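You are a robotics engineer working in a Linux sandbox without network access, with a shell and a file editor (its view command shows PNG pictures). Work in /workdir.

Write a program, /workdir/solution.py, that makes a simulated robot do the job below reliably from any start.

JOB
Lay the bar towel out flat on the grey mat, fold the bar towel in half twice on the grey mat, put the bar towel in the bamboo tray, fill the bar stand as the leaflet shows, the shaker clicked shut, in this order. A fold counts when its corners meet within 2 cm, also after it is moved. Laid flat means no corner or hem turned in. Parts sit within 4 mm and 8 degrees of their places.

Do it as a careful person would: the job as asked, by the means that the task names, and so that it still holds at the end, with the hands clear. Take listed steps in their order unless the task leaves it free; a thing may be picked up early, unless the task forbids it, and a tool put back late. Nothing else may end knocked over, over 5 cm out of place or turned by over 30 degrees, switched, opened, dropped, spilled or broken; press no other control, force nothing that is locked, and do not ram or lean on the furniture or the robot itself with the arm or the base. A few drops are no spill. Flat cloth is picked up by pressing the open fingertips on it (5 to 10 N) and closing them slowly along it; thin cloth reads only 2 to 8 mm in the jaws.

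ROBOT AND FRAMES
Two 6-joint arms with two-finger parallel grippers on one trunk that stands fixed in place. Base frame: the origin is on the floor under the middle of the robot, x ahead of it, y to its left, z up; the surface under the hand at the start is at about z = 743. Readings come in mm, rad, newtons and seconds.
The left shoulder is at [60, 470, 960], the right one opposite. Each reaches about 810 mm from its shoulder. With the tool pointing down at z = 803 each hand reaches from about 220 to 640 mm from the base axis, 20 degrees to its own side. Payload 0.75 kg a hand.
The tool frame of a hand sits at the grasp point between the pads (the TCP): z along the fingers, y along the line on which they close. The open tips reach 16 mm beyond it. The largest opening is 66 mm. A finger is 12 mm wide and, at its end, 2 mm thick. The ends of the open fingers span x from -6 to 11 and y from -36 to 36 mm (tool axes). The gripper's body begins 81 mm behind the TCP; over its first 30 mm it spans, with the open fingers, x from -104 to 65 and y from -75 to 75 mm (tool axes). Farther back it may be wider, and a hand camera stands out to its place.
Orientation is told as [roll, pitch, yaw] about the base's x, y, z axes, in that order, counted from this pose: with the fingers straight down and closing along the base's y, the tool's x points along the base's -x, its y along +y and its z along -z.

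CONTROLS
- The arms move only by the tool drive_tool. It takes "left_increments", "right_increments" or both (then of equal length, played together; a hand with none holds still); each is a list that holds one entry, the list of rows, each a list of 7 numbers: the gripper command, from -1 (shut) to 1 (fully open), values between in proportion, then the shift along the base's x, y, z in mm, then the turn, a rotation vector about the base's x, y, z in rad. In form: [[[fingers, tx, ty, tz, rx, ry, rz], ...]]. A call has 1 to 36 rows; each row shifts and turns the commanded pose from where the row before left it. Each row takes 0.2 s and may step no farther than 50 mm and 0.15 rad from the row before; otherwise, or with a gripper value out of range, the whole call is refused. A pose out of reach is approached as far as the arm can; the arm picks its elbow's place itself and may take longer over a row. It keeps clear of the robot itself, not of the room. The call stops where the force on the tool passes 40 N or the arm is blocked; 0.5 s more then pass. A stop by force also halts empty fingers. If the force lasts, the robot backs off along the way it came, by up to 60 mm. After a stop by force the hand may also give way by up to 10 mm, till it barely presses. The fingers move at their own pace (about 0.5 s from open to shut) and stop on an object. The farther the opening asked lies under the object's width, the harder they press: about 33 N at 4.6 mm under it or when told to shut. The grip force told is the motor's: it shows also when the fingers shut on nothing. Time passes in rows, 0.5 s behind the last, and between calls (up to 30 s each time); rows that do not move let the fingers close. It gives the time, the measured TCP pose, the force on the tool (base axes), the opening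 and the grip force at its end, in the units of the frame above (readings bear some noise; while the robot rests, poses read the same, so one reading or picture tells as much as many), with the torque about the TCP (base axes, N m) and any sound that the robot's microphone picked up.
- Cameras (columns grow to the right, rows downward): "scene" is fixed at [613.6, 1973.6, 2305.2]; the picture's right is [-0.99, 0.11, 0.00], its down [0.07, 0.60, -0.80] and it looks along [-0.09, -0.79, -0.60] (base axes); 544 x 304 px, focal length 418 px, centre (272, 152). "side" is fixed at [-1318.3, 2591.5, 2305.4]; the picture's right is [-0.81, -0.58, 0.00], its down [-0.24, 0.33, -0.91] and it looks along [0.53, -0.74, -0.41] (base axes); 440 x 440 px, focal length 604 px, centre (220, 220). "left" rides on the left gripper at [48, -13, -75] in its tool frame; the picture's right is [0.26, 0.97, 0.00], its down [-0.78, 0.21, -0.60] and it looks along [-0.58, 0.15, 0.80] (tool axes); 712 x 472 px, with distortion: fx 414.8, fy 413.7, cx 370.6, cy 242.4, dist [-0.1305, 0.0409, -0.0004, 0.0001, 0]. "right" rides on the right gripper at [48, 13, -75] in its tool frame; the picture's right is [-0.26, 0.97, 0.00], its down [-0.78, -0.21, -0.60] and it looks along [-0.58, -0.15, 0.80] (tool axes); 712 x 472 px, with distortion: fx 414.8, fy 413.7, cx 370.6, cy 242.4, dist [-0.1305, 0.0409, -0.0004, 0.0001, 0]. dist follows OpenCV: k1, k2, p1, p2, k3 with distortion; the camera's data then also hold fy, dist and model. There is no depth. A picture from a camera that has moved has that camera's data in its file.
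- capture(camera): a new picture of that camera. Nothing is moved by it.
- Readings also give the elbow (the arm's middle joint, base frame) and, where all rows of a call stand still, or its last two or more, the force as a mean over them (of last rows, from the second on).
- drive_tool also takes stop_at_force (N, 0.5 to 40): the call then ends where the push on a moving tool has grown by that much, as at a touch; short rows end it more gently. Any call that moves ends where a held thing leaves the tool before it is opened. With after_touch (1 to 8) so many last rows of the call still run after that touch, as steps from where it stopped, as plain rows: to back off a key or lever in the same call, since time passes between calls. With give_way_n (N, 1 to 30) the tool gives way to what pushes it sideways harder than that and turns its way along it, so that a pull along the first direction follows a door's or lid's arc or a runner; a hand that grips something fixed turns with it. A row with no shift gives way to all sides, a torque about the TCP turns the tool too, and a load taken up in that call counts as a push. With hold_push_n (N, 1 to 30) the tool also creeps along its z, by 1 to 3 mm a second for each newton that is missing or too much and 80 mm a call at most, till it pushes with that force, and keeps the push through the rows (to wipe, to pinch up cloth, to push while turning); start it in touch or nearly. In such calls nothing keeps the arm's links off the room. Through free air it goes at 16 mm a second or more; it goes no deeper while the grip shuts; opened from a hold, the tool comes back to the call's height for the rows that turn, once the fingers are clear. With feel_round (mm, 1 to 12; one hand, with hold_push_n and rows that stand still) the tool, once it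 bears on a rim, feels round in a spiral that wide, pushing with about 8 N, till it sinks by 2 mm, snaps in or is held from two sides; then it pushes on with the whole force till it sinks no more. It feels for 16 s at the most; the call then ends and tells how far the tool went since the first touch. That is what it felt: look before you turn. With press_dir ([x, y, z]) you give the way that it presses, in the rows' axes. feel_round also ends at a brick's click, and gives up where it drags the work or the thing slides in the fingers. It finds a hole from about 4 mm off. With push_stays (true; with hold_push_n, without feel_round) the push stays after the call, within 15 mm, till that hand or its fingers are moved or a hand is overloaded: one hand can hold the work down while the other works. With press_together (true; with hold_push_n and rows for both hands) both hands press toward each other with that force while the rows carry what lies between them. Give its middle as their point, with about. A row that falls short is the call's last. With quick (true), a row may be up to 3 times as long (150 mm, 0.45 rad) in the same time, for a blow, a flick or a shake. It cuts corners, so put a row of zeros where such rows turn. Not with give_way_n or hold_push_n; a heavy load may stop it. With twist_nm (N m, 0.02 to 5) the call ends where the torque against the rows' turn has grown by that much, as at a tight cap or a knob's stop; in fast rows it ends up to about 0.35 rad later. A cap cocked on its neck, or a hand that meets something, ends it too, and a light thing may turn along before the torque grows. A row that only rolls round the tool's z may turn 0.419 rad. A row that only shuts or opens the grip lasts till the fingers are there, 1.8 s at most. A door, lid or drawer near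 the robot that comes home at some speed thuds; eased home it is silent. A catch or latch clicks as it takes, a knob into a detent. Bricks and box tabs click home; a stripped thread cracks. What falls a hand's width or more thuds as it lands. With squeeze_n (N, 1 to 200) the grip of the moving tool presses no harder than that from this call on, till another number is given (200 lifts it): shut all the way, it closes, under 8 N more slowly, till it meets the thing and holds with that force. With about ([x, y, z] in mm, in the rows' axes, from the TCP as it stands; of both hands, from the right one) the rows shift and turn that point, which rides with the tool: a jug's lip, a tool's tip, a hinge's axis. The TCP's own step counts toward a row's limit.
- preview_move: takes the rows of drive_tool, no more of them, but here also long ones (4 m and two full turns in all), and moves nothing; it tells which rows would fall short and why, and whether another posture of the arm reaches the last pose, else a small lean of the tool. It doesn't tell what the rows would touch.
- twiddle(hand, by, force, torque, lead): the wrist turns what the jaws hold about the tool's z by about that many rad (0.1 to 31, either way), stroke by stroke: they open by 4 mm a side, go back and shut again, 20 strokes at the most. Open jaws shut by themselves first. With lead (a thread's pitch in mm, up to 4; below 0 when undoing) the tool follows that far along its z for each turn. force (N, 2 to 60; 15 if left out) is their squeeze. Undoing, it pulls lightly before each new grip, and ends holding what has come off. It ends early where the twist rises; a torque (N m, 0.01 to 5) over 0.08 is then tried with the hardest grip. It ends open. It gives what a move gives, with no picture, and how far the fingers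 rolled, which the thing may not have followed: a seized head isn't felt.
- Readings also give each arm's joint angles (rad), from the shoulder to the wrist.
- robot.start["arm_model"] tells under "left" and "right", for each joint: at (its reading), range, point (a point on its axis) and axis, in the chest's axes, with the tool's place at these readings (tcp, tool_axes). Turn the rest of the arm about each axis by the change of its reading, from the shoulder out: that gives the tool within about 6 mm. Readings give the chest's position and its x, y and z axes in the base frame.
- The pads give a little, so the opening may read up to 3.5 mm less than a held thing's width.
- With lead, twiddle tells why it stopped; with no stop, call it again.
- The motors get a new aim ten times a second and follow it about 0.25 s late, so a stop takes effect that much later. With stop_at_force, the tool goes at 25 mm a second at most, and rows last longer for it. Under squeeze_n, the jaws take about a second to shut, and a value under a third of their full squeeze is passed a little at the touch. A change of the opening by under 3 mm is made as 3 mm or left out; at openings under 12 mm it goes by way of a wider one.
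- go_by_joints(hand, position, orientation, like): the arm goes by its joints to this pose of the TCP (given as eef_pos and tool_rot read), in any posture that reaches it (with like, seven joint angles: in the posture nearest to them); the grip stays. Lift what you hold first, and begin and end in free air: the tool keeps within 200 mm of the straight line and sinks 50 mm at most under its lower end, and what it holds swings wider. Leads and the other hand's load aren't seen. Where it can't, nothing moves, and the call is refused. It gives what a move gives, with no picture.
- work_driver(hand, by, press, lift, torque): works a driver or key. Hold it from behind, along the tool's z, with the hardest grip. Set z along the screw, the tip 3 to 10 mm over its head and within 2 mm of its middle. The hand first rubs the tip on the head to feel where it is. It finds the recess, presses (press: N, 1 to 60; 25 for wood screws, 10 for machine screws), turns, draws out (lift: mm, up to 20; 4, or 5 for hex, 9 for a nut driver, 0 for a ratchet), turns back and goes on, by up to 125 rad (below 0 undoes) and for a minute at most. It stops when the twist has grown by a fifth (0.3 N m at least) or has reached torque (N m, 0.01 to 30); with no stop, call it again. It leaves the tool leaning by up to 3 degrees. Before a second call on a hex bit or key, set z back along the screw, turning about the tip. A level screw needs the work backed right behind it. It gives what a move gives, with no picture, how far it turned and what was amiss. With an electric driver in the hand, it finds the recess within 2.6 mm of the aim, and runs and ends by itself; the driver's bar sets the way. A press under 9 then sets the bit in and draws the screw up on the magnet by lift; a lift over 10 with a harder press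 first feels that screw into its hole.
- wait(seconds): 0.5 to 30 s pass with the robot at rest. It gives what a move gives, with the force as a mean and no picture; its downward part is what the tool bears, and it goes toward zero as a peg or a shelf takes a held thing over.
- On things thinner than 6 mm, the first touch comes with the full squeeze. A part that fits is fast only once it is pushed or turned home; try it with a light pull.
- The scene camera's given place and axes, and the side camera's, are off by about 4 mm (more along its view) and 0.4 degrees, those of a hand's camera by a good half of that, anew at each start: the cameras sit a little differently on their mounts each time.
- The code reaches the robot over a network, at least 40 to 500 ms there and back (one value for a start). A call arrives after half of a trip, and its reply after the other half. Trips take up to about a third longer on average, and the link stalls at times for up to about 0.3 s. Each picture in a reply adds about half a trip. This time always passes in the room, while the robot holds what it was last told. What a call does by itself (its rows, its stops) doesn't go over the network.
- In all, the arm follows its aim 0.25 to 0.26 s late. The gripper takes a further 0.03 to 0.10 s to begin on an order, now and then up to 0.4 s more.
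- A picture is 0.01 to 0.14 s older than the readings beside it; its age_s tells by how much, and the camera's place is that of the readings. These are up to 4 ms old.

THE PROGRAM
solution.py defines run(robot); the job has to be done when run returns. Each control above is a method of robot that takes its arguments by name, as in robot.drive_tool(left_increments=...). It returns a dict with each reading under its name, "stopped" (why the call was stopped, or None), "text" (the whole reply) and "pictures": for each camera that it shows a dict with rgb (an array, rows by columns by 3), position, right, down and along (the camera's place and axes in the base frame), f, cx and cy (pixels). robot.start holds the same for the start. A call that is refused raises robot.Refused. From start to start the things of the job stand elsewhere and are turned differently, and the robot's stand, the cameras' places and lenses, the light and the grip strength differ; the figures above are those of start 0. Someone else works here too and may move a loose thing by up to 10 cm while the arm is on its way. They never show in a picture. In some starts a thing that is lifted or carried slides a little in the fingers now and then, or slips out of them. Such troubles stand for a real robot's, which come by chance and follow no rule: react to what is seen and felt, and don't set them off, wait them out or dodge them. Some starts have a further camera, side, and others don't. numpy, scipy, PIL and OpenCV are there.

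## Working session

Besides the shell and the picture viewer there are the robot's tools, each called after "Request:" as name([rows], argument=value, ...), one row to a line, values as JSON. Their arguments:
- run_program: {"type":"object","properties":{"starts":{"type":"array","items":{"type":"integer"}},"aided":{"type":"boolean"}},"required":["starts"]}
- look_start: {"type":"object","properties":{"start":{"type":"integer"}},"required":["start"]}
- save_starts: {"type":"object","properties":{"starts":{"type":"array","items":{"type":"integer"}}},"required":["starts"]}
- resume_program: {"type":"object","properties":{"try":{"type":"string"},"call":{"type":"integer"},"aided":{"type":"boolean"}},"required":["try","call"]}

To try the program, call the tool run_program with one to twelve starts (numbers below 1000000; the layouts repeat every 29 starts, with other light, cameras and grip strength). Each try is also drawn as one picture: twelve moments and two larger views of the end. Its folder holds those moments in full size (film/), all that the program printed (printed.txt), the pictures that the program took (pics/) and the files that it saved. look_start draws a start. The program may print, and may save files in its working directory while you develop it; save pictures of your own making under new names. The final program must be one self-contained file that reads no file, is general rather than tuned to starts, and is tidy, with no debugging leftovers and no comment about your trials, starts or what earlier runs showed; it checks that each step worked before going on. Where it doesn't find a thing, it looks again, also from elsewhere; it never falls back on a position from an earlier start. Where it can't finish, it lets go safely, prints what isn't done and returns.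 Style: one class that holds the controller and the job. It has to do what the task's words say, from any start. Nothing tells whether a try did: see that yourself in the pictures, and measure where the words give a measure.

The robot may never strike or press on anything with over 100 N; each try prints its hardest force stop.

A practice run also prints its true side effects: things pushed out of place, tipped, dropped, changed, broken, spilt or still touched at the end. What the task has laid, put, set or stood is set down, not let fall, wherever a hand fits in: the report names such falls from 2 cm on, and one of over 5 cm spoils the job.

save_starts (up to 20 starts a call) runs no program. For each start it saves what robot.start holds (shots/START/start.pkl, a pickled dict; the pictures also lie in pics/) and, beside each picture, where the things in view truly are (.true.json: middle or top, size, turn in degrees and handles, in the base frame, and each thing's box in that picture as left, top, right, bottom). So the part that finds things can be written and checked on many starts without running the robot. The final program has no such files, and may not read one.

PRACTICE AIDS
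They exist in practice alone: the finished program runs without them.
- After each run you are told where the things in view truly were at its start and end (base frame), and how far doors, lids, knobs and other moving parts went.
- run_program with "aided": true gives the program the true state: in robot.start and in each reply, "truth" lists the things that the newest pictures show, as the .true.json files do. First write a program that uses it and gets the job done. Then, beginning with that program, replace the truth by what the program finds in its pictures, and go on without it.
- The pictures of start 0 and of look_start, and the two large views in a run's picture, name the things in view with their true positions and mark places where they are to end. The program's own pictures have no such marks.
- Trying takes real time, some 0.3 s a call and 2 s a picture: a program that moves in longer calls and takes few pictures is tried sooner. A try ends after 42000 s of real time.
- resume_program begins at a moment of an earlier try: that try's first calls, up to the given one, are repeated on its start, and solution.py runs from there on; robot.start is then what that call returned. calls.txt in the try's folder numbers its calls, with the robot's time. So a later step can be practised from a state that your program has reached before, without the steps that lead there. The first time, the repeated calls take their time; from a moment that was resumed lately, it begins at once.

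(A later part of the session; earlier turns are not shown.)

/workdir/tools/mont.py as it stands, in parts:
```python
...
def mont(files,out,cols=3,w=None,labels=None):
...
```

View /workdir/view/a.jpg

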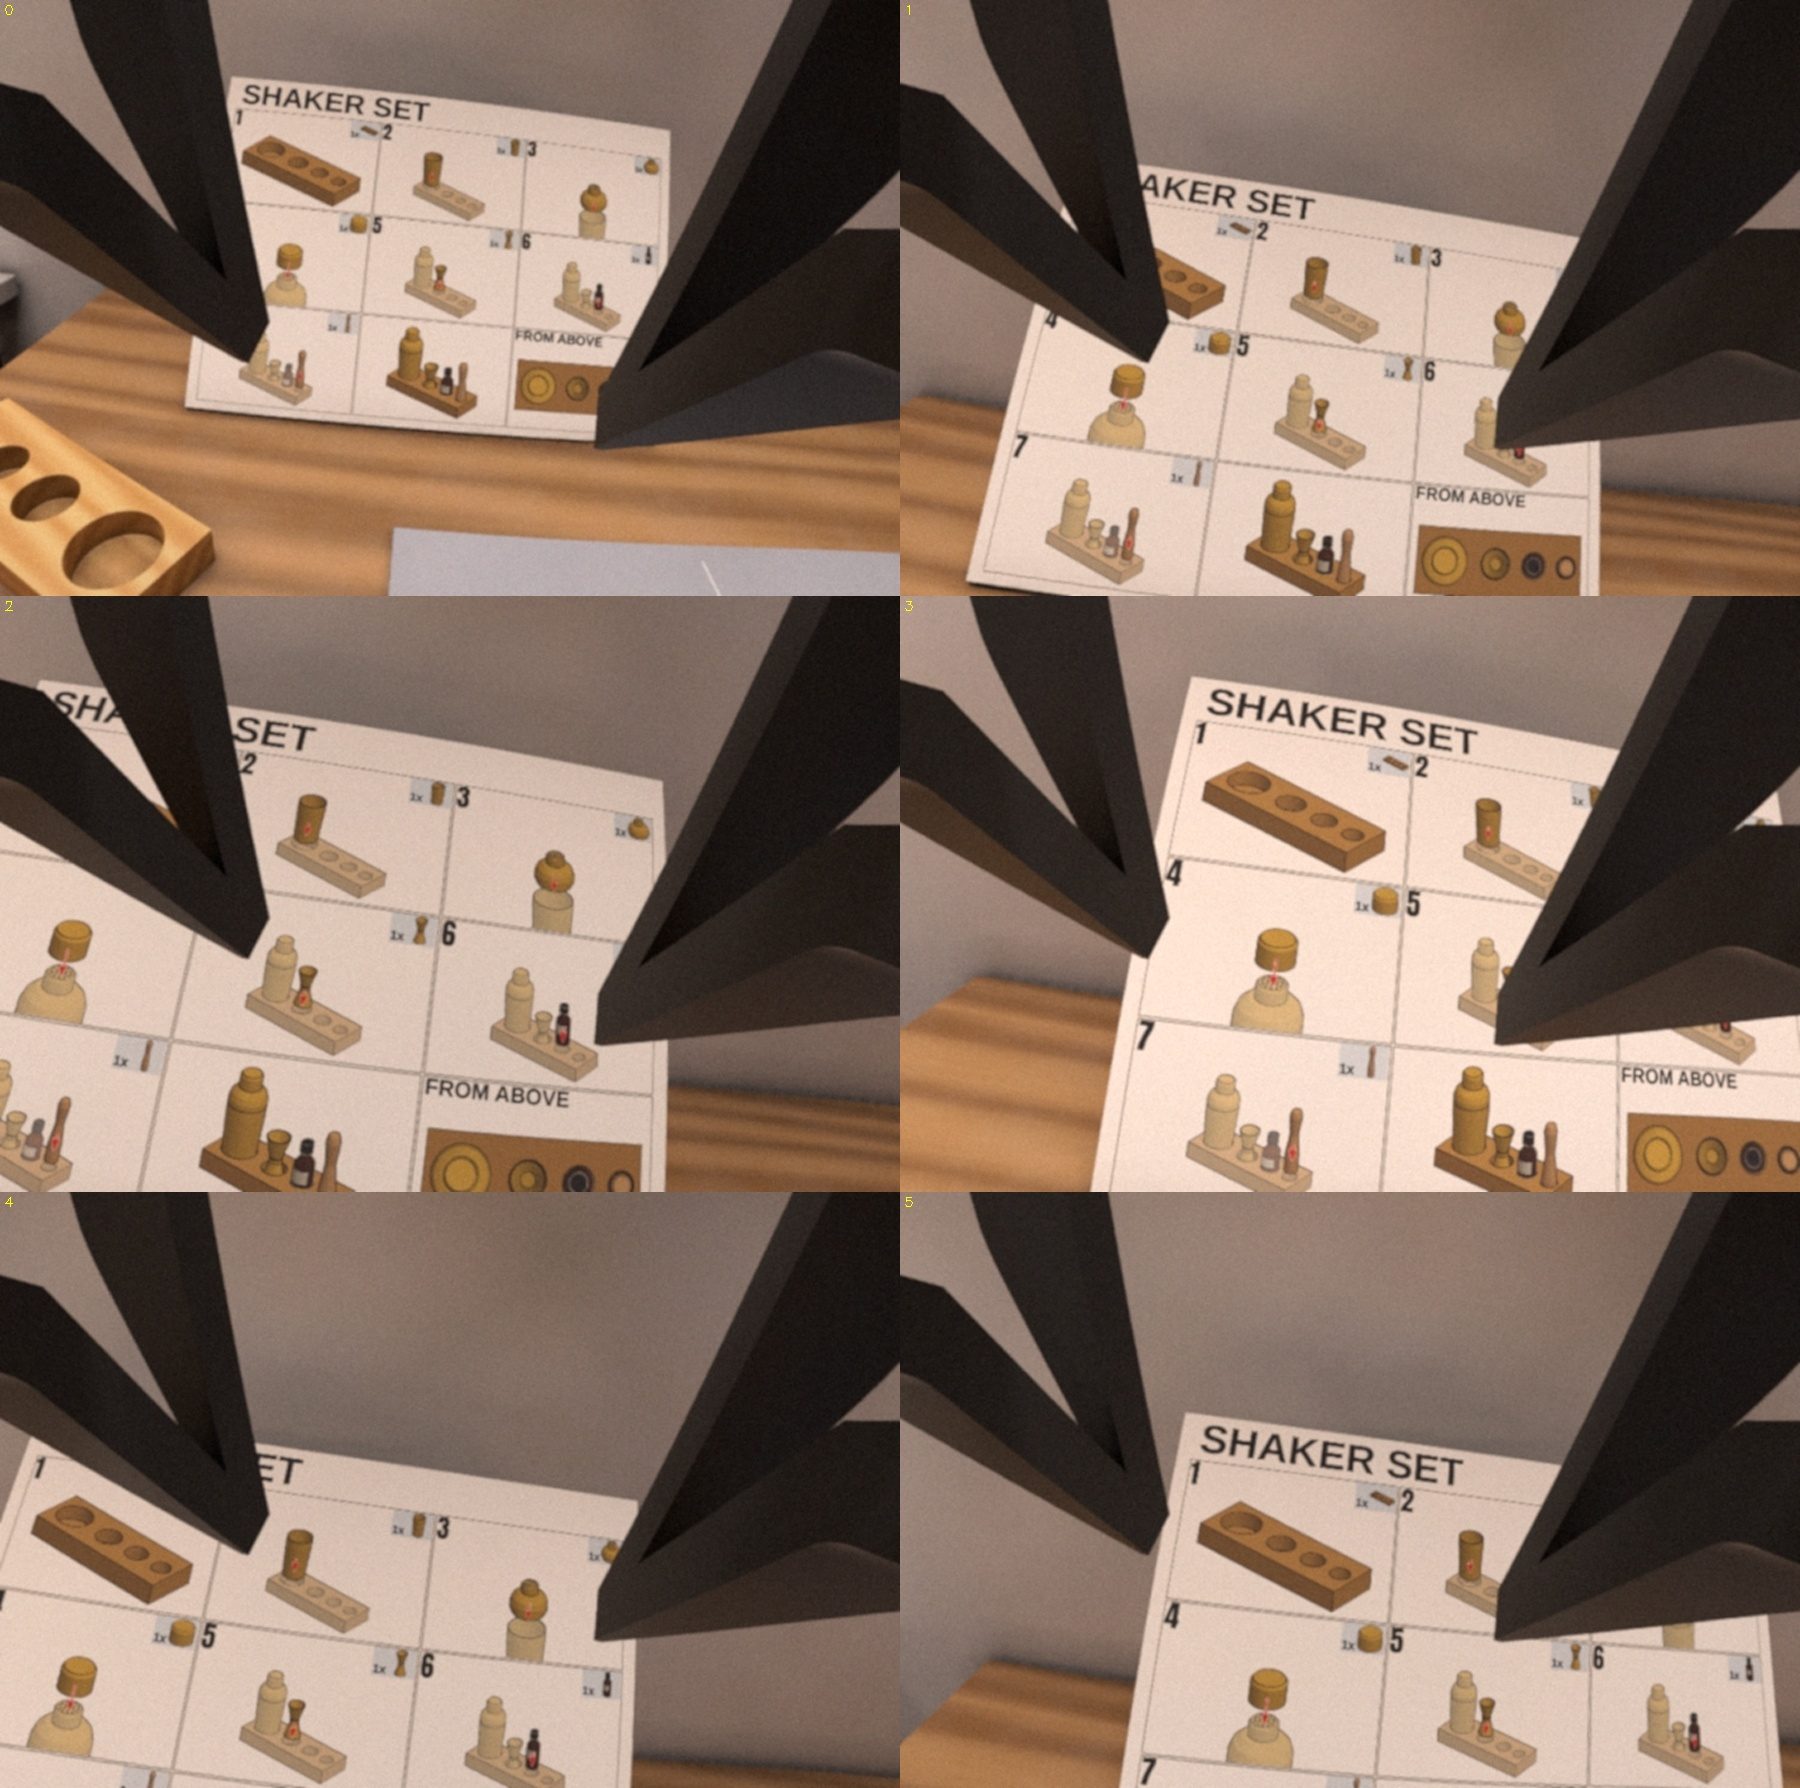

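View /workdir/view/b.jpg

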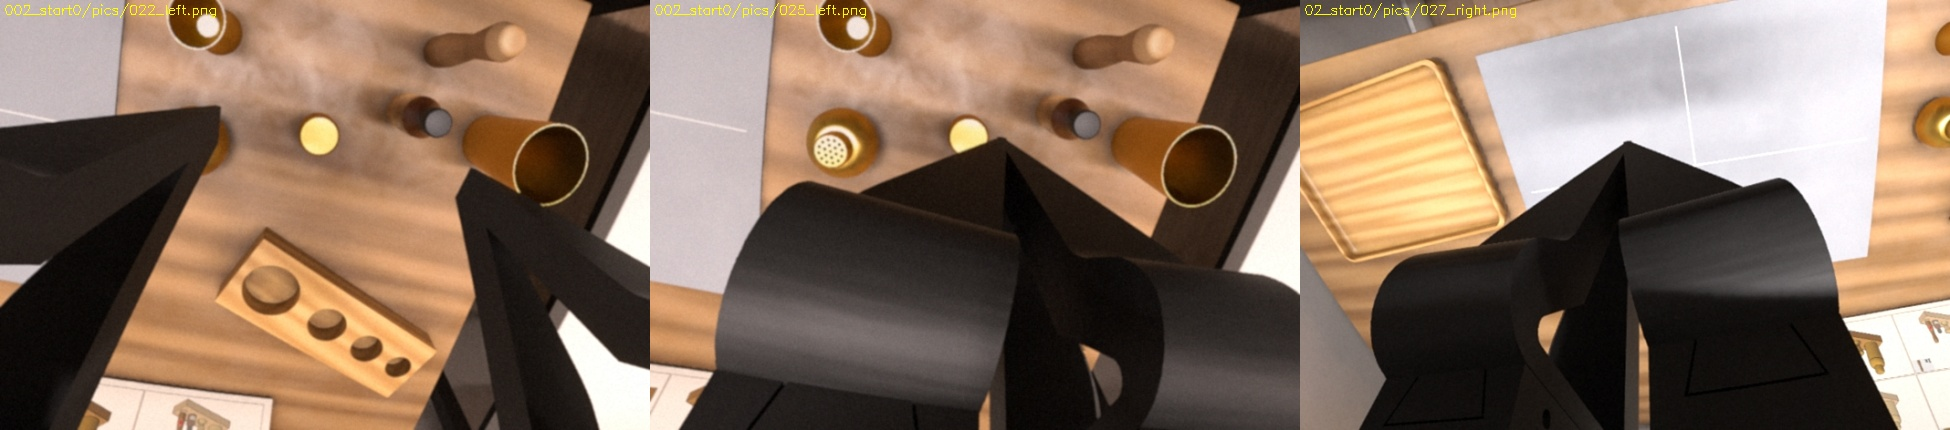

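View /workdir/runs/002_start0/film.png

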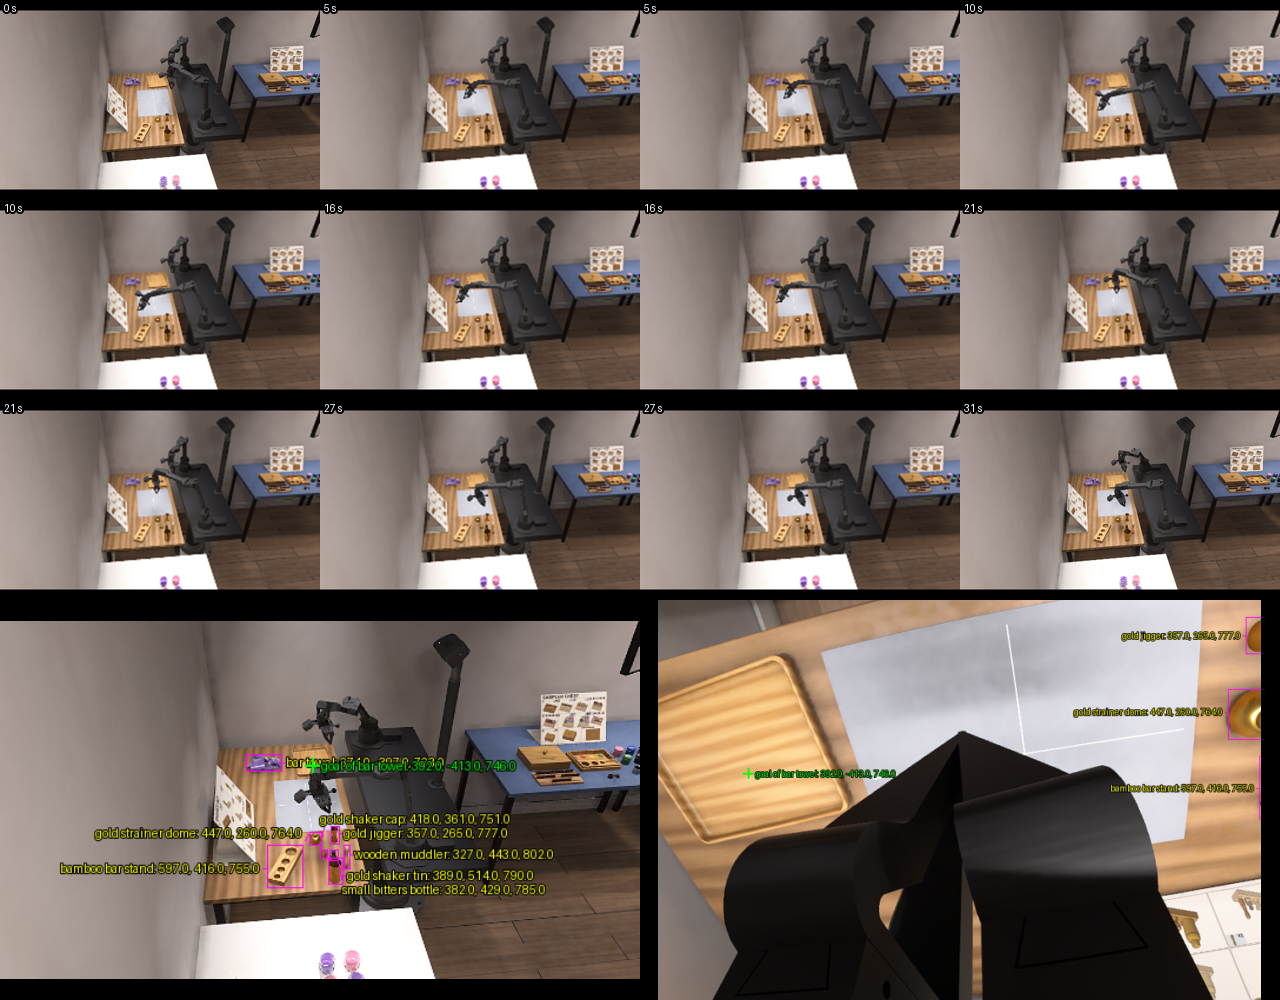

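```bash
cd /workdir; mkdir -p dev
cat > dev/b0.py <<'E'
import numpy as np, pickle, time
from scipy.spatial.transform import Rotation as Rot
R0=np.diag([-1.,1,-1])
def rpy(r,p,y): return Rot.from_euler('xyz',[r,p,y]).as_matrix()@R0
def rv(v): return Rot.from_rotvec(v).as_matrix()
def vr(R): return Rot.from_matrix(R).as_rotvec()
J=[0,1,3,4,5,6]
class Arm:
    def __init__(s,m):
        s.at=np.array(m['at'])[J]; s.rng=np.array(m['range'])[J]
        s.pt=np.array(m['point'])[J]+[0,0,960]; s.ax=np.array(m['axis'])[J]; s.ax/=np.linalg.norm(s.ax,axis=1)[:,None]
        s.tcp=np.array(m['tcp'])+[0,0,960]; s.R=Rot.from_matrix(np.array(m['tool_axes']).T).as_matrix()
    def fk(s,q):
        R=np.eye(3);t=np.zeros(3);P=[];A=[]
        Rs=Rot.from_rotvec(s.ax*(q-s.at)[:,None]).as_matrix()
        for i in range(6):
            P.append(R@s.pt[i]+t);A.append(R@s.ax[i])
            t=t+R@(s.pt[i]-Rs[i]@s.pt[i]);R=R@Rs[i]
        return R@s.tcp+t,R@s.R,np.array(P),np.array(A)
    def ik(s,p,R,q=None):
        q=s.at.copy() if q is None else q.copy()
        for i in range(60):
            p1,R1,P,A=s.fk(q); e=np.r_[(p-p1)/300,vr(R@R1.T)]
            if np.linalg.norm(e)<1e-4: return q
            Jm=np.c_[np.cross(A,p1-P)/300,A].T
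            d=np.linalg.solve(Jm.T@Jm+1e-3*np.eye(6),Jm.T@e); d*=min(1,0.4/np.abs(d).max())
            q=np.clip(q+d,s.rng[:,0]+.03,s.rng[:,1]-.03)
        return None
class B:
    def __init__(s,robot):
        s.r=robot; s.now=robot.start; s.log=[]
        s.arm={h:Arm(robot.start['arm_model'][h]) for h in('left','right')}
        s.log.append(('start',{k:v for k,v in s.now.items() if k!='pictures'}))
    def pose(s,h): return np.array(s.now[h+'_eef_pos']),rpy(*s.now[h+'_tool_rot'])
    def q(s,h): return np.array(s.now[h+'_joint angles'])[J]
    def drive(s,**k):
        t=time.time(); s.now=s.r.drive_tool(**k); s.dt=time.time()-t
        s.log.append(('drive',k,s.now)); return s.now
    def go(s,h,p,R,g=1,v=35,**k):
        p0,Ra=s.pose(h); d=np.array(p)-p0; r=vr(R@Ra.T)
        n=int(max(np.linalg.norm(d)/v,np.linalg.norm(r)/0.12))+1
        for i in range(0,n,36): o=s.drive(**{h+'_increments':[[[g,*(d/n),*(r/n)]]*min(36,n-i)]},**k)
        print('GO',h,np.round(p),n,round(s.dt,1),o['time'],o[h+'_eef_pos'],o[h+'_contact_force'],o[h+'_finger_gap'],o['stopped'])
        return o
    def cap(s,c):
        o=s.r.capture(camera=c); s.log.append(('pic',c,o['pictures'][c],s.now,o.get('truth'))); s.truth=o.get('truth'); return o['pictures'][c]
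    def save(s): pickle.dump(s.log,open('log.pkl','wb'))
E
cat > solution.py <<'E'
import sys; sys.path.insert(0,'/workdir/dev')
from b0 import *
def run(robot):
    b=B(robot); rng=np.random.default_rng(0)
    mat=np.array([t for t in robot.start['truth'] if t['name']=='grey mat'][0]['top'])
    for h,sg in(('left',1),('right',-1)):
        o='right' if sg>0 else 'left'
        b.go(o,[330,-sg*400,1020],rpy(0,0,0))
        n=0
        while n<36:
            R=rpy(rng.uniform(-.35,.35),rng.uniform(-.3,.6),rng.uniform(-2,2)-sg*0.8)
            al=R@[-.58,.15*sg,.8]
            if al[2]>-.6: continue
            tg=mat+[rng.uniform(-90,90),rng.uniform(-30,130)*sg,0]
            c=tg-al*rng.uniform(220,400); p=c-R@[48,-13*sg,-75]
            if p[2]<830 or p[0]<260 or (p[1]>150 and p[2]<930): continue
            q=b.arm[h].ik(p,R)
            if q is None or q[4]<0.5 or abs(q[5])>2.5 or abs(q[5]-b.q(h)[5])>2.4: continue
            b.go(h,p,R); b.cap(h); n+=1
        b.go(h,[330,sg*150,1000],rpy(0,0,-sg*.8))
        if h=='left':
          pass
        b.go(h,[380,sg*60,830],rpy(0,0.1,-sg*.8))
        for g in (1,.5,0,-.5,-1):
            b.drive(**{h+'_increments':[[[g,0,0,0,0,0,0]]*3]}); b.cap(h)
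        b.go(h,[330,sg*150,1000],rpy(0,0,-sg*.8))
    b.save()
E
```

```text
(no output)
```

Request:
run_program(starts=[0,4,7,12], aided=true)

```text
start 0: the program ran to its end; ended at 305 s after 172 calls; force stops 0; side effects: none; picture: runs/003_start0/film.png
truly, at the start (base frame, mm): bar towel middle [674.0, -397.0, 763.0], its own corners [[721.0, -451.0, 752.0], [776.0, -385.0, 743.0], [745.0, -347.0, 758.0], [612.0, -490.0, 741.0]], 19% lying open; grey mat top [456.0, -30.0, 743.0], turned -90.0 degrees; towel tray top [392.0, -413.0, 746.0], turned -86.0 degrees; bamboo bar stand middle [597.0, 416.0, 755.0], turned 65.0 degrees; gold shaker tin middle [389.0, 514.0, 790.0], turned -4.0 degrees; gold jigger middle [357.0, 265.0, 777.0], turned -46.0 degrees; small bitters bottle middle [382.0, 429.0, 785.0], turned 95.0 degrees; wooden muddler middle [327.0, 443.0, 802.0], turned -121.0 degrees; gold strainer dome middle [447.0, 260.0, 764.0], turned -162.0 degrees; gold shaker cap middle [418.0, 361.0, 751.0], turned 12.0 degrees
truly, at the end (base frame, mm): bar towel middle [674.0, -397.0, 763.0], its own corners [[721.0, -451.0, 752.0], [776.0, -385.0, 743.0], [745.0, -347.0, 758.0], [612.0, -490.0, 741.0]], 19% lying open; grey mat top [456.0, -30.0, 743.0], turned -90.0 degrees; towel tray top [392.0, -413.0, 746.0], turned -86.0 degrees; bamboo bar stand middle [597.0, 416.0, 755.0], turned 65.0 degrees; gold shaker tin middle [389.0, 514.0, 790.0], turned -4.0 degrees; gold jigger middle [357.0, 265.0, 777.0], turned -46.0 degrees; small bitters bottle middle [382.0, 429.0, 785.0], turned 95.0 degrees; wooden muddler middle [327.0, 443.0, 802.0], turned -121.0 degrees; gold strainer dome middle [447.0, 260.0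, 764.0], turned -162.0 degrees; gold shaker cap middle [418.0, 361.0, 751.0], turned 12.0 degrees; bamboo tray middle [392.0, -413.0, 751.0], turned -86.0 degrees
1.5 196.8 [347.7, -87.5, 924.5] [4.2, 4.4, -1.0] 66.0 None
GO right [ 295.  -91. 1001.] 5 1.6 199.7 [294.0, -90.1, 1010.5] [-3.2, -4.5, -2.2] 66.0 None
GO right [448. -92. 887.] 6 1.5 202.7 [439.7, -94.7, 886.6] [-3.0, -4.5, -0.4] 66.0 None
GO right [390. -38. 890.] 8 1.6 206.1 [397.2, -35.2, 890.2] [-4.7, -7.4, -1.1] 66.0 None
GO right [ 483. -150.  884.] 11 2.3 210.3 [480.3, -148.6, 880.7] [-5.3, -2.0, -1.2] 66.0 None
GO right [ 303. -190. 1013.] 7 1.8 213.6 [310.9, -186.6, 1012.1] [2.7, 4.3, 0.7] 66.0 None
GO right [308. -72. 891.] 11 2.3 217.6 [304.5, -79.7, 900.0] [-3.2, -5.0, -0.6] 66.0 None
GO right [ 330. -193.  967.] 6 1.5 220.6 [331.0, -188.5, 957.1] [3.4, 2.8, -0.7] 66.0 None
GO right [347. -48. 840.] 14 2.3 225.2 [344.5, -54.8, 848.2] [-1.6, -5.4, -0.3] 66.0 None
GO right [436. -77. 944.] 6 1.7 228.2 [433.0, -73.5, 941.7] [-6.4, -5.1, -1.6] 66.0 None
GO right [ 442. -209.  960.] 18 3.0 233.8 [446.1, -206.2, 946.6] [6.3, 5.5, 0.1] 66.0 None
GO right [ 482. -229.  936.] 7 1.6 237.1 [481.4, -229.4, 937.6] [5.4, 3.6, -0.1] 66.0 None
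GO right [ 525. -217. 1009.] 4 1.4 239.7 [527.5, -218.7, 1021.6] [-7.0, -5.1, -2.3] 66.0 None
GO right [434. -93. 929.] 6 1.5 242.7 [433.3, -91.3, 930.6] [-5.0, -6.8, -1.3] 66.0 None
GO right [370. -52. 896.] 11 2.0 246.7 [369.0, -56.4, 880.3] [5.3, 7.0, -0.4] 66.0 None
GO right [ 483. -222.  932.] 12 1.9 250.8 [484.3, -215.8, 947.7] [-7.0, -4.4, -1.4] 66.0 None
GO right [ 397. -107. 1012.] 5 1.2 253.6 [400.5, -109.0, 1013.2] [-5.8, -5.6, -2.1] 66.0 None
GO right [356. -52. 979.] 9 1.9 257.6 [354.1, -52.0, 963.6] [0.7, 0.8, -1.7] 66.0 None
GO right [364. -71. 914.] 4 1.2 260.1 [361.5, -69.4, 931.4] [0.9, 0.4, 1.6] 66.0 None
GO right [ 331. -308.  912.] 9 1.7 263.8 [330.8, -309.0, 908.0] [3.3, 0.8, -0.1] 66.0 None
GO right [ 369. -119.  982.] 15 2.5 268.7 [369.4, -121.8, 983.6] [-3.6, -2.8, -0.7] 66.0 None
GO right [ 392. -108.  920.] 5 1.3 271.5 [391.7, -106.5, 923.5] [0.8, 0.9, 1.1] 66.0 None
GO right [ 436. -165.  941.] 25 3.5 278.2 [436.7, -165.7, 921.8] [3.9, 4.8, 0.5] 66.0 None
GO right [ 373. -158.  870.] 3 1.2 280.7 [373.5, -159.8, 873.6] [2.8, 3.8, -1.0] 66.0 None
GO right [ 460. -125.  892.] 10 2.1 284.5 [457.5, -122.5, 901.5] [-5.1, -5.1, -0.2] 66.0 None
GO right [ 330 -150 1000] 5 1.4 287.4 [336.0, -147.1, 989.6] [3.7, 3.9, 0.4] 66.0 None
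GO right [380 -60 830] 6 1.4 289.7 [374.5, -67.7, 840.9] [-4.0, -4.7, -0.1] 66.0 None
GO right [ 330 -150 1000] 6 1.4 304.8 [332.8, -140.4, 992.3] [2.8, 5.0, 1.3] 65.6 None

start 4: the program ran to its end; ended at 243 s after 172 calls; force stops 0; side effects: none; picture: runs/003_start4/film.png
truly, at the start (base frame, mm): bar towel middle [574.0, -377.0, 762.0], its own corners [[602.0, -438.0, 741.0], [679.0, -386.0, 752.0], [619.0, -339.0, 783.0], [503.0, -465.0, 741.0]], 20% lying open; grey mat top [406.0, 20.0, 743.0], turned -90.0 degrees; towel tray top [351.0, -410.0, 746.0], turned -87.0 degrees; bamboo bar stand middle [532.0, 439.0, 755.0], turned -79.0 degrees; gold shaker tin middle [321.0, 516.0, 790.0], turned 97.0 degrees; gold jigger middle [304.0, 293.0, 777.0], turned -1.0 degrees; small bitters bottle middle [261.0, 349.0, 785.0], turned -117.0 degrees; wooden muddler middle [323.0, 364.0, 802.0], turned -93.0 degrees; gold strainer dome middle [423.0, 384.0, 764.0], turned 87.0 degrees; gold shaker cap middle [534.0, 273.0, 751.0], turned 31.0 degrees; bamboo tray middle [351.0, -410.0, 751.0], turned -87.0 degrees
truly, at the end (base frame, mm): bar towel middle [574.0, -377.0, 762.0], its own corners [[602.0, -438.0, 741.0], [679.0, -386.0, 752.0], [619.0, -339.0, 783.0], [503.0, -465.0, 741.0]], 20% lying open; grey mat top [406.0, 20.0, 743.0], turned -90.0 degrees; towel tray top [351.0, -410.0, 746.0], turned -87.0 degrees; bamboo bar stand middle [532.0, 439.0, 755.0], turned -79.0 degrees; gold shaker tin middle [321.0, 516.0, 790.0], turned 97.0 degrees; gold jigger middle [304.0, 293.0, 777.0], turned -1.0 degrees; small bitters bottle middle [261.0, 349.0, 785.0], turned -117.0 degrees; wooden muddler middle [323.0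, 364.0, 802.0], turned -93.0 degrees; gold strainer dome middle [423.0, 384.0, 764.0], turned 87.0 degrees; gold shaker cap middle [534.0, 273.0, 751.0], turned 31.0 degrees; bamboo tray middle [351.0, -410.0, 751.0], turned -87.0 degrees
ight [ 375. -144.  858.] 5 1.1 157.2 [372.4, -142.5, 845.7] [3.1, 3.5, -1.2] 66.0 None
GO right [336.  31. 955.] 19 2.7 161.9 [341.9, 21.7, 959.6] [-3.3, -4.0, -1.5] 66.0 None
GO right [ 346.  -23. 1031.] 3 0.8 163.5 [346.8, -17.0, 1016.4] [6.7, 8.1, 3.0] 66.0 None
GO right [297. -35. 916.] 6 1.1 165.6 [295.3, -41.8, 919.8] [3.5, 4.5, -1.2] 66.0 None
GO right [398. -42. 887.] 4 1.1 167.4 [393.2, -41.6, 898.9] [-3.8, -4.8, -0.3] 66.0 None
GO right [340.  12. 890.] 9 1.6 170.1 [343.9, 12.0, 889.7] [-3.8, -9.9, -0.8] 66.0 None
GO right [ 433. -100.  884.] 11 1.9 173.2 [429.2, -100.6, 871.8] [-3.2, -3.0, -1.8] 66.0 None
GO right [ 280. -143.  967.] 10 1.7 176.2 [286.8, -139.7, 972.4] [4.3, 4.3, 0.3] 66.0 None
GO right [297.   2. 840.] 14 2.0 179.8 [293.2, -4.8, 847.7] [-2.2, -6.1, 0.9] 66.0 None
GO right [386. -27. 944.] 6 1.1 181.9 [384.1, -22.8, 941.3] [-5.9, -7.0, -1.2] 66.0 None
GO right [ 392. -159.  960.] 18 2.8 186.3 [396.3, -157.7, 948.6] [5.4, 5.6, 0.2] 66.0 None
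GO right [ 432. -179.  936.] 7 1.2 188.6 [429.2, -179.1, 936.6] [3.8, 4.3, 1.4] 66.0 None
GO right [ 475. -167. 1009.] 4 0.9 190.3 [473.7, -166.9, 1021.2] [-6.2, -5.9, -3.9] 66.0 None
GO right [384. -43. 929.] 6 1.2 192.4 [386.2, -45.9, 929.4] [-5.4, -8.7, -2.8] 66.0 None
GO right [320.  -2. 896.] 11 1.7 195.4 [321.1, -3.3, 878.4] [5.0, 9.4, 0.0] 66.0 None
GO right [ 433. -172.  932.] 12 2.1 198.8 [429.8, -167.8, 949.9] [-5.5, -4.6, -2.5] 66.0 None
GO right [ 281. -258.  912.] 7 1.5 201.1 [285.5, -258.4, 911.6] [3.4, 2.9, -0.2] 66.0 None
GO right [319. -69. 982.] 15 2.3 205.0 [316.4, -72.7, 983.5] [-4.5, -3.8, -1.1] 66.0 None
GO right [342. -58. 920.] 5 1.2 206.8 [341.1, -54.4, 924.6] [0.7, 1.0, 2.1] 66.0 None
GO right [ 386. -115.  941.] 25 3.7 212.7 [386.5, -115.6, 923.9] [2.8, 5.7, 0.0] 66.0 None
GO right [ 323. -108.  870.] 3 0.8 214.2 [324.7, -109.4, 873.3] [2.8, 4.5, -2.5] 66.0 None
GO right [410. -75. 892.] 10 1.7 217.0 [405.8, -74.2, 900.8] [-5.8, -6.4, -0.6] 66.0 None
GO right [264. -46. 947.] 9 1.7 219.8 [268.5, -44.3, 934.1] [3.5, 5.6, 1.1] 66.0 None
GO right [380. -40. 911.] 10 1.7 222.7 [371.6, -39.4, 923.5] [-3.2, -3.1, -0.4] 66.0 None
GO right [404. -35. 875.] 18 2.5 227.2 [404.5, -40.5, 855.4] [4.5, 5.0, -0.7] 66.0 None
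GO right [ 330 -150 1000] 13 1.8 230.7 [335.3, -142.5, 1009.6] [4.1, 3.9, 0.7] 66.0 None
GO right [380 -60 830] 6 1.1 232.5 [373.9, -67.1, 840.6] [-4.0, -4.3, 0.3] 66.0 None
GO right [ 330 -150 1000] 6 1.2 242.6 [332.7, -142.7, 989.8] [3.2, 4.4, 1.8] 65.4 None

start 7: the program ran to its end; ended at 229 s after 172 calls; force stops 0; side effects: none; picture: runs/003_start7/film.png
truly, at the start (base frame, mm): bar towel middle [628.0, -363.0, 759.0], its own corners [[649.0, -423.0, 741.0], [735.0, -376.0, 762.0], [731.0, -336.0, 753.0], [536.0, -448.0, 741.0]], 22% lying open; grey mat top [406.0, -30.0, 743.0], turned -90.0 degrees; towel tray top [331.0, -431.0, 746.0], turned -87.0 degrees; bamboo bar stand middle [560.0, 375.0, 755.0], turned -62.0 degrees; gold shaker tin middle [309.0, 459.0, 790.0], turned 8.0 degrees; gold jigger middle [305.0, 235.0, 777.0], turned 109.0 degrees; small bitters bottle middle [520.0, 221.0, 785.0], turned 57.0 degrees; wooden muddler middle [285.0, 357.0, 802.0], turned -82.0 degrees; gold strainer dome middle [362.0, 344.0, 764.0], turned -34.0 degrees; gold shaker cap middle [275.0, 307.0, 751.0], turned -90.0 degrees; bamboo tray middle [331.0, -431.0, 751.0], turned -87.0 degrees
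truly, at the end (base frame, mm): bar towel middle [628.0, -363.0, 759.0], its own corners [[649.0, -423.0, 741.0], [735.0, -376.0, 762.0], [731.0, -336.0, 753.0], [536.0, -448.0, 741.0]], 22% lying open; grey mat top [406.0, -30.0, 743.0], turned -90.0 degrees; towel tray top [331.0, -431.0, 746.0], turned -87.0 degrees; bamboo bar stand middle [560.0, 375.0, 755.0], turned -62.0 degrees; gold shaker tin middle [309.0, 459.0, 790.0], turned 8.0 degrees; gold jigger middle [305.0, 235.0, 777.0], turned 109.0 degrees; small bitters bottle middle [520.0, 221.0, 785.0], turned 57.0 degrees; wooden muddler middle [285.0, 357.0, 802.0], turned -82.0 degrees; gold strainer dome middle [362.0, 344.0, 764.0], turned -34.0 degrees; gold shaker cap middle [275.0, 307.0, 751.0], turned -90.0 degrees; bamboo tray middle [331.0, -431.0, 751.0], turned -87.0 degrees
.2 152.6 [333.9, -66.1, 950.7] [-6.2, -7.2, -0.8] 65.9 None
GO right [ 346.  -73. 1031.] 9 1.5 155.1 [345.6, -68.7, 1014.6] [6.4, 5.6, 2.4] 65.9 None
GO right [297. -85. 916.] 6 1.1 157.0 [296.1, -88.0, 922.0] [3.5, 4.0, -0.6] 65.9 None
GO right [322. -99. 918.] 12 1.9 160.2 [320.3, -100.4, 929.9] [-5.5, -7.0, -1.8] 65.9 None
GO right [ 453. -236.  922.] 13 2.1 163.6 [449.9, -235.9, 908.7] [4.5, 2.3, -1.1] 65.9 None
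GO right [ 423. -175.  937.] 3 0.8 164.9 [424.8, -176.6, 929.9] [1.7, 1.3, -1.6] 65.9 None
GO right [340. -38. 890.] 13 1.8 168.2 [341.6, -36.7, 909.9] [-3.3, -6.9, -1.5] 65.9 None
GO right [ 433. -150.  884.] 11 1.8 171.1 [429.7, -148.8, 878.5] [-2.5, -2.6, -0.6] 65.9 None
GO right [ 280. -193.  967.] 10 1.6 173.8 [287.2, -191.4, 964.8] [4.6, 3.1, -0.5] 65.9 None
GO right [297. -48. 840.] 14 2.1 177.3 [292.0, -54.3, 849.1] [-2.0, -5.1, 1.4] 65.9 None
GO right [386. -77. 944.] 6 1.2 179.2 [383.9, -74.8, 941.1] [-4.6, -4.5, -0.9] 65.9 None
GO right [362. -92. 932.] 10 1.7 181.9 [365.7, -90.4, 933.8] [-4.3, -6.0, -0.8] 65.9 None
GO right [ 392. -209.  960.] 10 1.7 184.6 [390.1, -205.5, 949.0] [4.1, 5.2, -0.2] 65.9 None
GO right [ 432. -229.  936.] 6 1.2 186.4 [432.6, -230.0, 936.4] [4.9, 3.6, -0.4] 65.9 None
GO right [ 475. -217. 1009.] 4 1.0 187.9 [475.1, -218.8, 1018.9] [-5.5, -4.2, -1.7] 65.9 None
GO right [384. -93. 929.] 6 1.0 189.8 [382.6, -95.0, 931.3] [-3.8, -6.6, -1.1] 65.9 None
GO right [320. -52. 896.] 11 1.8 192.7 [321.7, -53.0, 878.5] [4.7, 6.0, -0.5] 65.9 None
GO right [ 433. -222.  932.] 12 1.9 195.8 [431.0, -217.1, 945.7] [-4.5, -3.1, -1.0] 65.9 None
GO right [ 347. -107. 1012.] 5 1.0 197.5 [350.6, -109.7, 1014.7] [-4.5, -6.6, -3.0] 65.9 None
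GO right [306. -52. 979.] 9 1.7 200.0 [307.0, -51.0, 983.3] [1.8, 0.8, 1.9] 65.9 None
GO right [314. -71. 914.] 4 1.0 201.7 [311.3, -70.5, 912.6] [-1.6, -2.5, 0.9] 65.9 None
GO right [ 281. -308.  912.] 10 1.6 204.4 [281.0, -307.4, 908.3] [3.7, 2.0, -0.3] 65.9 None
GO right [ 319. -119.  982.] 15 2.3 208.1 [319.2, -121.8, 982.6] [-3.3, -4.0, -1.6] 65.9 None
GO right [ 342. -108.  920.] 5 1.3 209.7 [341.9, -104.5, 923.7] [0.9, 0.8, 2.3] 65.9 None
GO right [ 386. -165.  941.] 25 3.5 215.4 [387.9, -165.6, 924.2] [4.0, 4.0, -0.6] 65.9 None
GO right [ 330 -150 1000] 11 2.0 218.3 [328.9, -148.5, 998.3] [0.5, 1.4, -2.0] 65.9 None
GO right [380 -60 830] 6 1.3 220.1 [376.9, -65.5, 844.6] [-3.3, -6.0, 0.1] 65.9 None
GO right [ 330 -150 1000] 6 1.0 229.3 [333.0, -144.2, 987.5] [2.9, 4.1, 0.6] 65.9 None

start 12: the program ran to its end; ended at 233 s after 172 calls; force stops 0; side effects: none; picture: runs/003_start12/film.png
truly, at the start (base frame, mm): bar towel middle [618.0, -342.0, 762.0], its own corners [[626.0, -412.0, 741.0], [721.0, -370.0, 745.0], [711.0, -289.0, 757.0], [519.0, -365.0, 741.0]], 18% lying open; grey mat top [406.0, 20.0, 743.0], turned -90.0 degrees; towel tray top [343.0, -411.0, 746.0], turned -89.0 degrees; bamboo bar stand middle [589.0, 363.0, 755.0], turned -87.0 degrees; gold shaker tin middle [474.0, 308.0, 790.0], turned -176.0 degrees; gold jigger middle [275.0, 578.0, 777.0], turned 95.0 degrees; small bitters bottle middle [359.0, 334.0, 785.0], turned 52.0 degrees; wooden muddler middle [289.0, 446.0, 802.0], turned -124.0 degrees; gold strainer dome middle [389.0, 466.0, 764.0], turned 32.0 degrees; gold shaker cap middle [304.0, 512.0, 751.0], turned -111.0 degrees
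truly, at the end (base frame, mm): bar towel middle [618.0, -342.0, 762.0], its own corners [[626.0, -412.0, 741.0], [721.0, -370.0, 745.0], [711.0, -289.0, 757.0], [519.0, -365.0, 741.0]], 18% lying open; grey mat top [406.0, 20.0, 743.0], turned -90.0 degrees; towel tray top [343.0, -411.0, 746.0], turned -89.0 degrees; bamboo bar stand middle [589.0, 363.0, 755.0], turned -87.0 degrees; gold shaker tin middle [474.0, 308.0, 790.0], turned -176.0 degrees; gold jigger middle [275.0, 578.0, 777.0], turned 95.0 degrees; small bitters bottle middle [359.0, 334.0, 785.0], turned 52.0 degrees; wooden muddler middle [289.0, 446.0, 802.0], turned -124.0 degrees; gold strainer dome middle [389.0, 466.0, 764.0], turned 32.0 degrees; gold shaker cap middle [304.0, 512.0, 751.0], turned -111.0 degrees; bamboo tray middle [343.0, -411.0, 751.0], turned -89.0 degrees
right [ 375. -144.  858.] 5 1.0 151.3 [373.7, -143.6, 845.4] [4.5, 4.1, -1.1] 66.0 None
GO right [336.  31. 955.] 19 2.5 155.9 [340.3, 23.7, 959.6] [-1.4, -2.5, 0.2] 66.0 None
GO right [ 346.  -23. 1031.] 3 0.9 157.5 [345.0, -19.6, 1013.2] [7.3, 8.6, 3.0] 66.0 None
GO right [297. -35. 916.] 6 1.3 159.4 [298.3, -37.2, 922.4] [4.5, 5.3, -1.2] 66.0 None
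GO right [398. -42. 887.] 4 0.9 161.0 [390.8, -43.7, 900.4] [-3.9, -4.6, 0.2] 66.0 None
GO right [340.  12. 890.] 9 1.5 163.5 [345.3, 11.7, 889.8] [-4.9, -10.1, -0.4] 66.0 None
GO right [ 433. -100.  884.] 11 1.7 166.4 [430.3, -99.1, 868.5] [2.1, 1.6, -2.0] 66.0 None
GO right [ 280. -143.  967.] 10 1.5 169.2 [286.8, -140.5, 975.2] [4.2, 4.7, 0.5] 66.0 None
GO right [297.   2. 840.] 14 1.9 172.7 [291.9, -3.0, 847.0] [-2.1, -6.5, 0.0] 66.0 None
GO right [386. -27. 944.] 6 1.1 174.7 [386.1, -23.8, 942.4] [-6.8, -7.2, -2.3] 66.0 None
GO right [ 392. -159.  960.] 18 2.6 179.1 [394.3, -156.9, 947.7] [4.7, 6.3, -0.3] 66.0 None
GO right [ 432. -179.  936.] 7 1.3 181.2 [431.3, -179.6, 937.8] [6.3, 4.9, -0.7] 66.0 None
GO right [ 475. -167. 1009.] 4 1.0 182.8 [472.6, -166.4, 1021.5] [-6.3, -6.4, -3.2] 66.0 None
GO right [384. -43. 929.] 6 1.1 184.7 [384.5, -45.1, 927.8] [-5.4, -8.9, -1.8] 66.0 None
GO right [320.  -2. 896.] 11 1.6 187.7 [321.5, -3.2, 877.4] [4.6, 9.3, -0.2] 66.0 None
GO right [ 433. -172.  932.] 13 1.9 191.0 [430.0, -168.9, 942.3] [-4.1, -3.0, -2.5] 66.0 None
GO right [ 281. -258.  912.] 7 1.3 193.2 [285.4, -259.0, 920.1] [4.1, 2.3, 0.0] 66.0 None
GO right [319. -69. 982.] 15 2.2 196.9 [317.1, -70.9, 982.6] [-4.2, -4.2, -1.4] 66.0 None
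GO right [342. -58. 920.] 5 1.2 198.7 [340.7, -54.5, 924.6] [0.1, 0.9, 2.4] 66.0 None
GO right [ 386. -115.  941.] 25 3.6 204.4 [387.1, -115.6, 923.0] [4.2, 6.4, -0.9] 66.0 None
GO right [ 323. -108.  870.] 3 0.9 205.8 [324.8, -110.4, 873.8] [3.1, 4.5, -1.2] 66.0 None
GO right [410. -75. 892.] 10 1.7 208.5 [406.3, -73.1, 901.0] [-4.9, -6.1, -1.2] 66.0 None
GO right [264. -46. 947.] 9 1.7 211.0 [268.2, -46.0, 934.3] [4.2, 5.9, 0.0] 66.0 None
GO right [380. -40. 911.] 10 1.8 214.0 [372.6, -37.7, 926.4] [-1.8, -1.7, 0.2] 66.0 None
GO right [404. -35. 875.] 18 2.6 218.4 [402.0, -40.9, 855.6] [5.9, 5.6, -1.4] 66.0 None
GO right [ 330 -150 1000] 13 2.0 221.7 [335.9, -143.6, 1009.4] [3.9, 4.9, 0.2] 66.0 None
GO right [380 -60 830] 6 1.1 223.5 [373.3, -66.0, 840.5] [-3.4, -5.4, 0.0] 66.0 None
GO right [ 330 -150 1000] 6 1.1 232.8 [334.1, -145.1, 990.5] [3.5, 3.6, -0.2] 65.6 None
```

```bash
cd /workdir; cat > dev/v0.py <<'E'
import numpy as np, cv2, pickle
from b0 import *
from scipy.optimize import least_squares
def K(p): return np.array([[p['f'],0,p['cx']],[0,p.get('fy',p['f']),p['cy']],[0,0,1]])
def undist(p,uv):
    return cv2.undistortPointsIter(np.asarray(uv,float).reshape(-1,1,2),K(p),np.array(p.get('dist',np.zeros(5))),None,None,(3,30,1e-7)).reshape(-1,2)
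def camR(p): return Rot.from_matrix(np.c_[p['right'],p['down'],p['along']]).as_matrix()
E
cat > /tmp/a.py <<'E'
import sys; sys.path[:0]=['/workdir/dev','/workdir/tools']
from v0 import *; from mont import mont
ims=[]
for s in (0,4,7,12):
    L=pickle.load(open(f'runs/003_start{s}/log.pkl','rb'))
    P=[l for l in L if l[0]=='pic']
    for i in (3,20,37,50,79): ims.append(P[i][2]['rgb'][...,::-1])
mont(ims,'view/a.jpg',5,380)
# joint lag
for s in (0,4):
  L=pickle.load(open(f'runs/003_start{s}/log.pkl','rb'))
  st=L[0][1]
  for h in('left',):
    A=Arm(st['arm_model'][h]); p=np.array(st[h+'_eef_pos']);R=rpy(*st[h+'_tool_rot']); qp=A.at
    n=0
    for l in L:
        if l[0]=='drive' and h+'_increments' in l[1]:
            for r in l[1][h+'_increments'][0]: p=p+r[1:4];R=rv(r[4:])@R
            q=np.array(l[2][h+'_joint angles'])[J]; qc=A.ik(p,R,q); n+=1
            if qc is not None and n<16: print(np.round((qc-q)*1000).astype(int),np.sign(q-qp).astype(int),np.round(A.fk(q)[0]-l[2][h+'_eef_pos'],1))
            qp=q
  print()
E
python3 /tmp/a.py
```

```text
[  7 -17  26 -24 -33   9] [-1  1  1 -1 -1 -1] [-0.3  0.2 -0.8]
[  3  12 -15  -1 -35  -1] [-1  1 -1  1 -1 -1] [ 0.1  0.1 -0.2]
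[ -3 -59  72 -34 -77  30] [-1 -1  1 -1 -1 -1] [-0.1 -0.3 -0.3]
[  4 -10  24 -15 -20  23] [ 1  1 -1 -1  1  1] [0.1 0.1 0.2]
[-379  275  169  954 -140  351] [-1 -1  1  1 -1  1] [ 0.2  0.1 -0.1]
[ -143   -12   852  3003 -1075 -1768] [ 1  1 -1 -1  1  1] [ 0.3 -0.  -0.3]
[-324  272  460  870 -223  319] [-1 -1  1  1  1 -1] [0.2 0.1 0.2]
[-241  466 -261  647  343  908] [ 1 -1 -1 -1 -1 -1] [ 0.2  0.  -0. ]
[ -108    20   912  2813  -802 -1606] [ 1 -1  1  1 -1  1] [ 0.3 -0.3 -0. ]
[-365  243  249 1226 -404   -4] [-1  1  1 -1 -1 -1] [0.6 0.1 0.1]
[  238  -325  1221  -517 -1768  1570] [-1 -1 -1  1  1 -1] [ 0.1 -0.2  0.3]
[  115  -326  1446   168 -1437  -387] [ 1  1 -1 -1  1 -1] [-0.3 -0.  -0.6]
[   84   252   512  1260  -998 -1081] [ 1 -1  1 -1 -1 -1] [-0.7 -0.1 -0.2]

[  1  32 -56 -15  23  -4] [-1  1 -1 -1  1 -1] [ 0.   0.2 -0.2]
[  9 -23 -17  -4   8   4] [ 1 -1  1  1  1  1] [0.  0.2 0.5]
[  4 -30   2  -2  -2   4] [-1 -1  1  1 -1  1] [-0.   0.1  0.3]
[ 10 -30  34 -28 -38  17] [-1 -1  1 -1 -1 -1] [-0.1  0.2 -0.1]
[ 10   9 -11 -18 -11  15] [ 1  1 -1  1  1  1] [-0.   0.6 -0. ]
[  1  -3  33  -1 -60  -5] [-1  1  1  1 -1 -1] [ 0.3 -0.2  0.2]
[ -7 -35  45 -33 -68  28] [-1 -1  1 -1 -1 -1] [-0.2 -0.5  0.4]
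[ 10   5   8 -16 -14  27] [ 1  1 -1 -1  1  1] [-0.4 -0.1  0.8]
[  1 -15  -2   3  -6   8] [-1  0  1  1 -1  1] [ 0.3 -0.3  0.2]
[ -2  11 -13  18  -3  -2] [ 1  1 -1 -1  1  1] [0.  0.2 0.1]
[ -6  -9   8  25 -10  -1] [ 1  1 -1 -1  1  1] [ 0.5  0.1 -0.2]
[ 10 -17  -5 -15   4  11] [ 1 -1  1 -1 -1 -1] [-0.2 -0.  -0.1]
[ -4 -25  28 -12 -43 -56] [-1  1 -1 -1  1 -1] [ 0.1 -0.   0.2]
[  9 -16 -14 -17 -10 -34] [-1 -1  1  1 -1  1] [-0.1  0.  -0. ]
[  -8   58 -129   18   74  -66] [ 1  1 -1 -1 -1  1] [ 0.4  0.6 -0.7]
```

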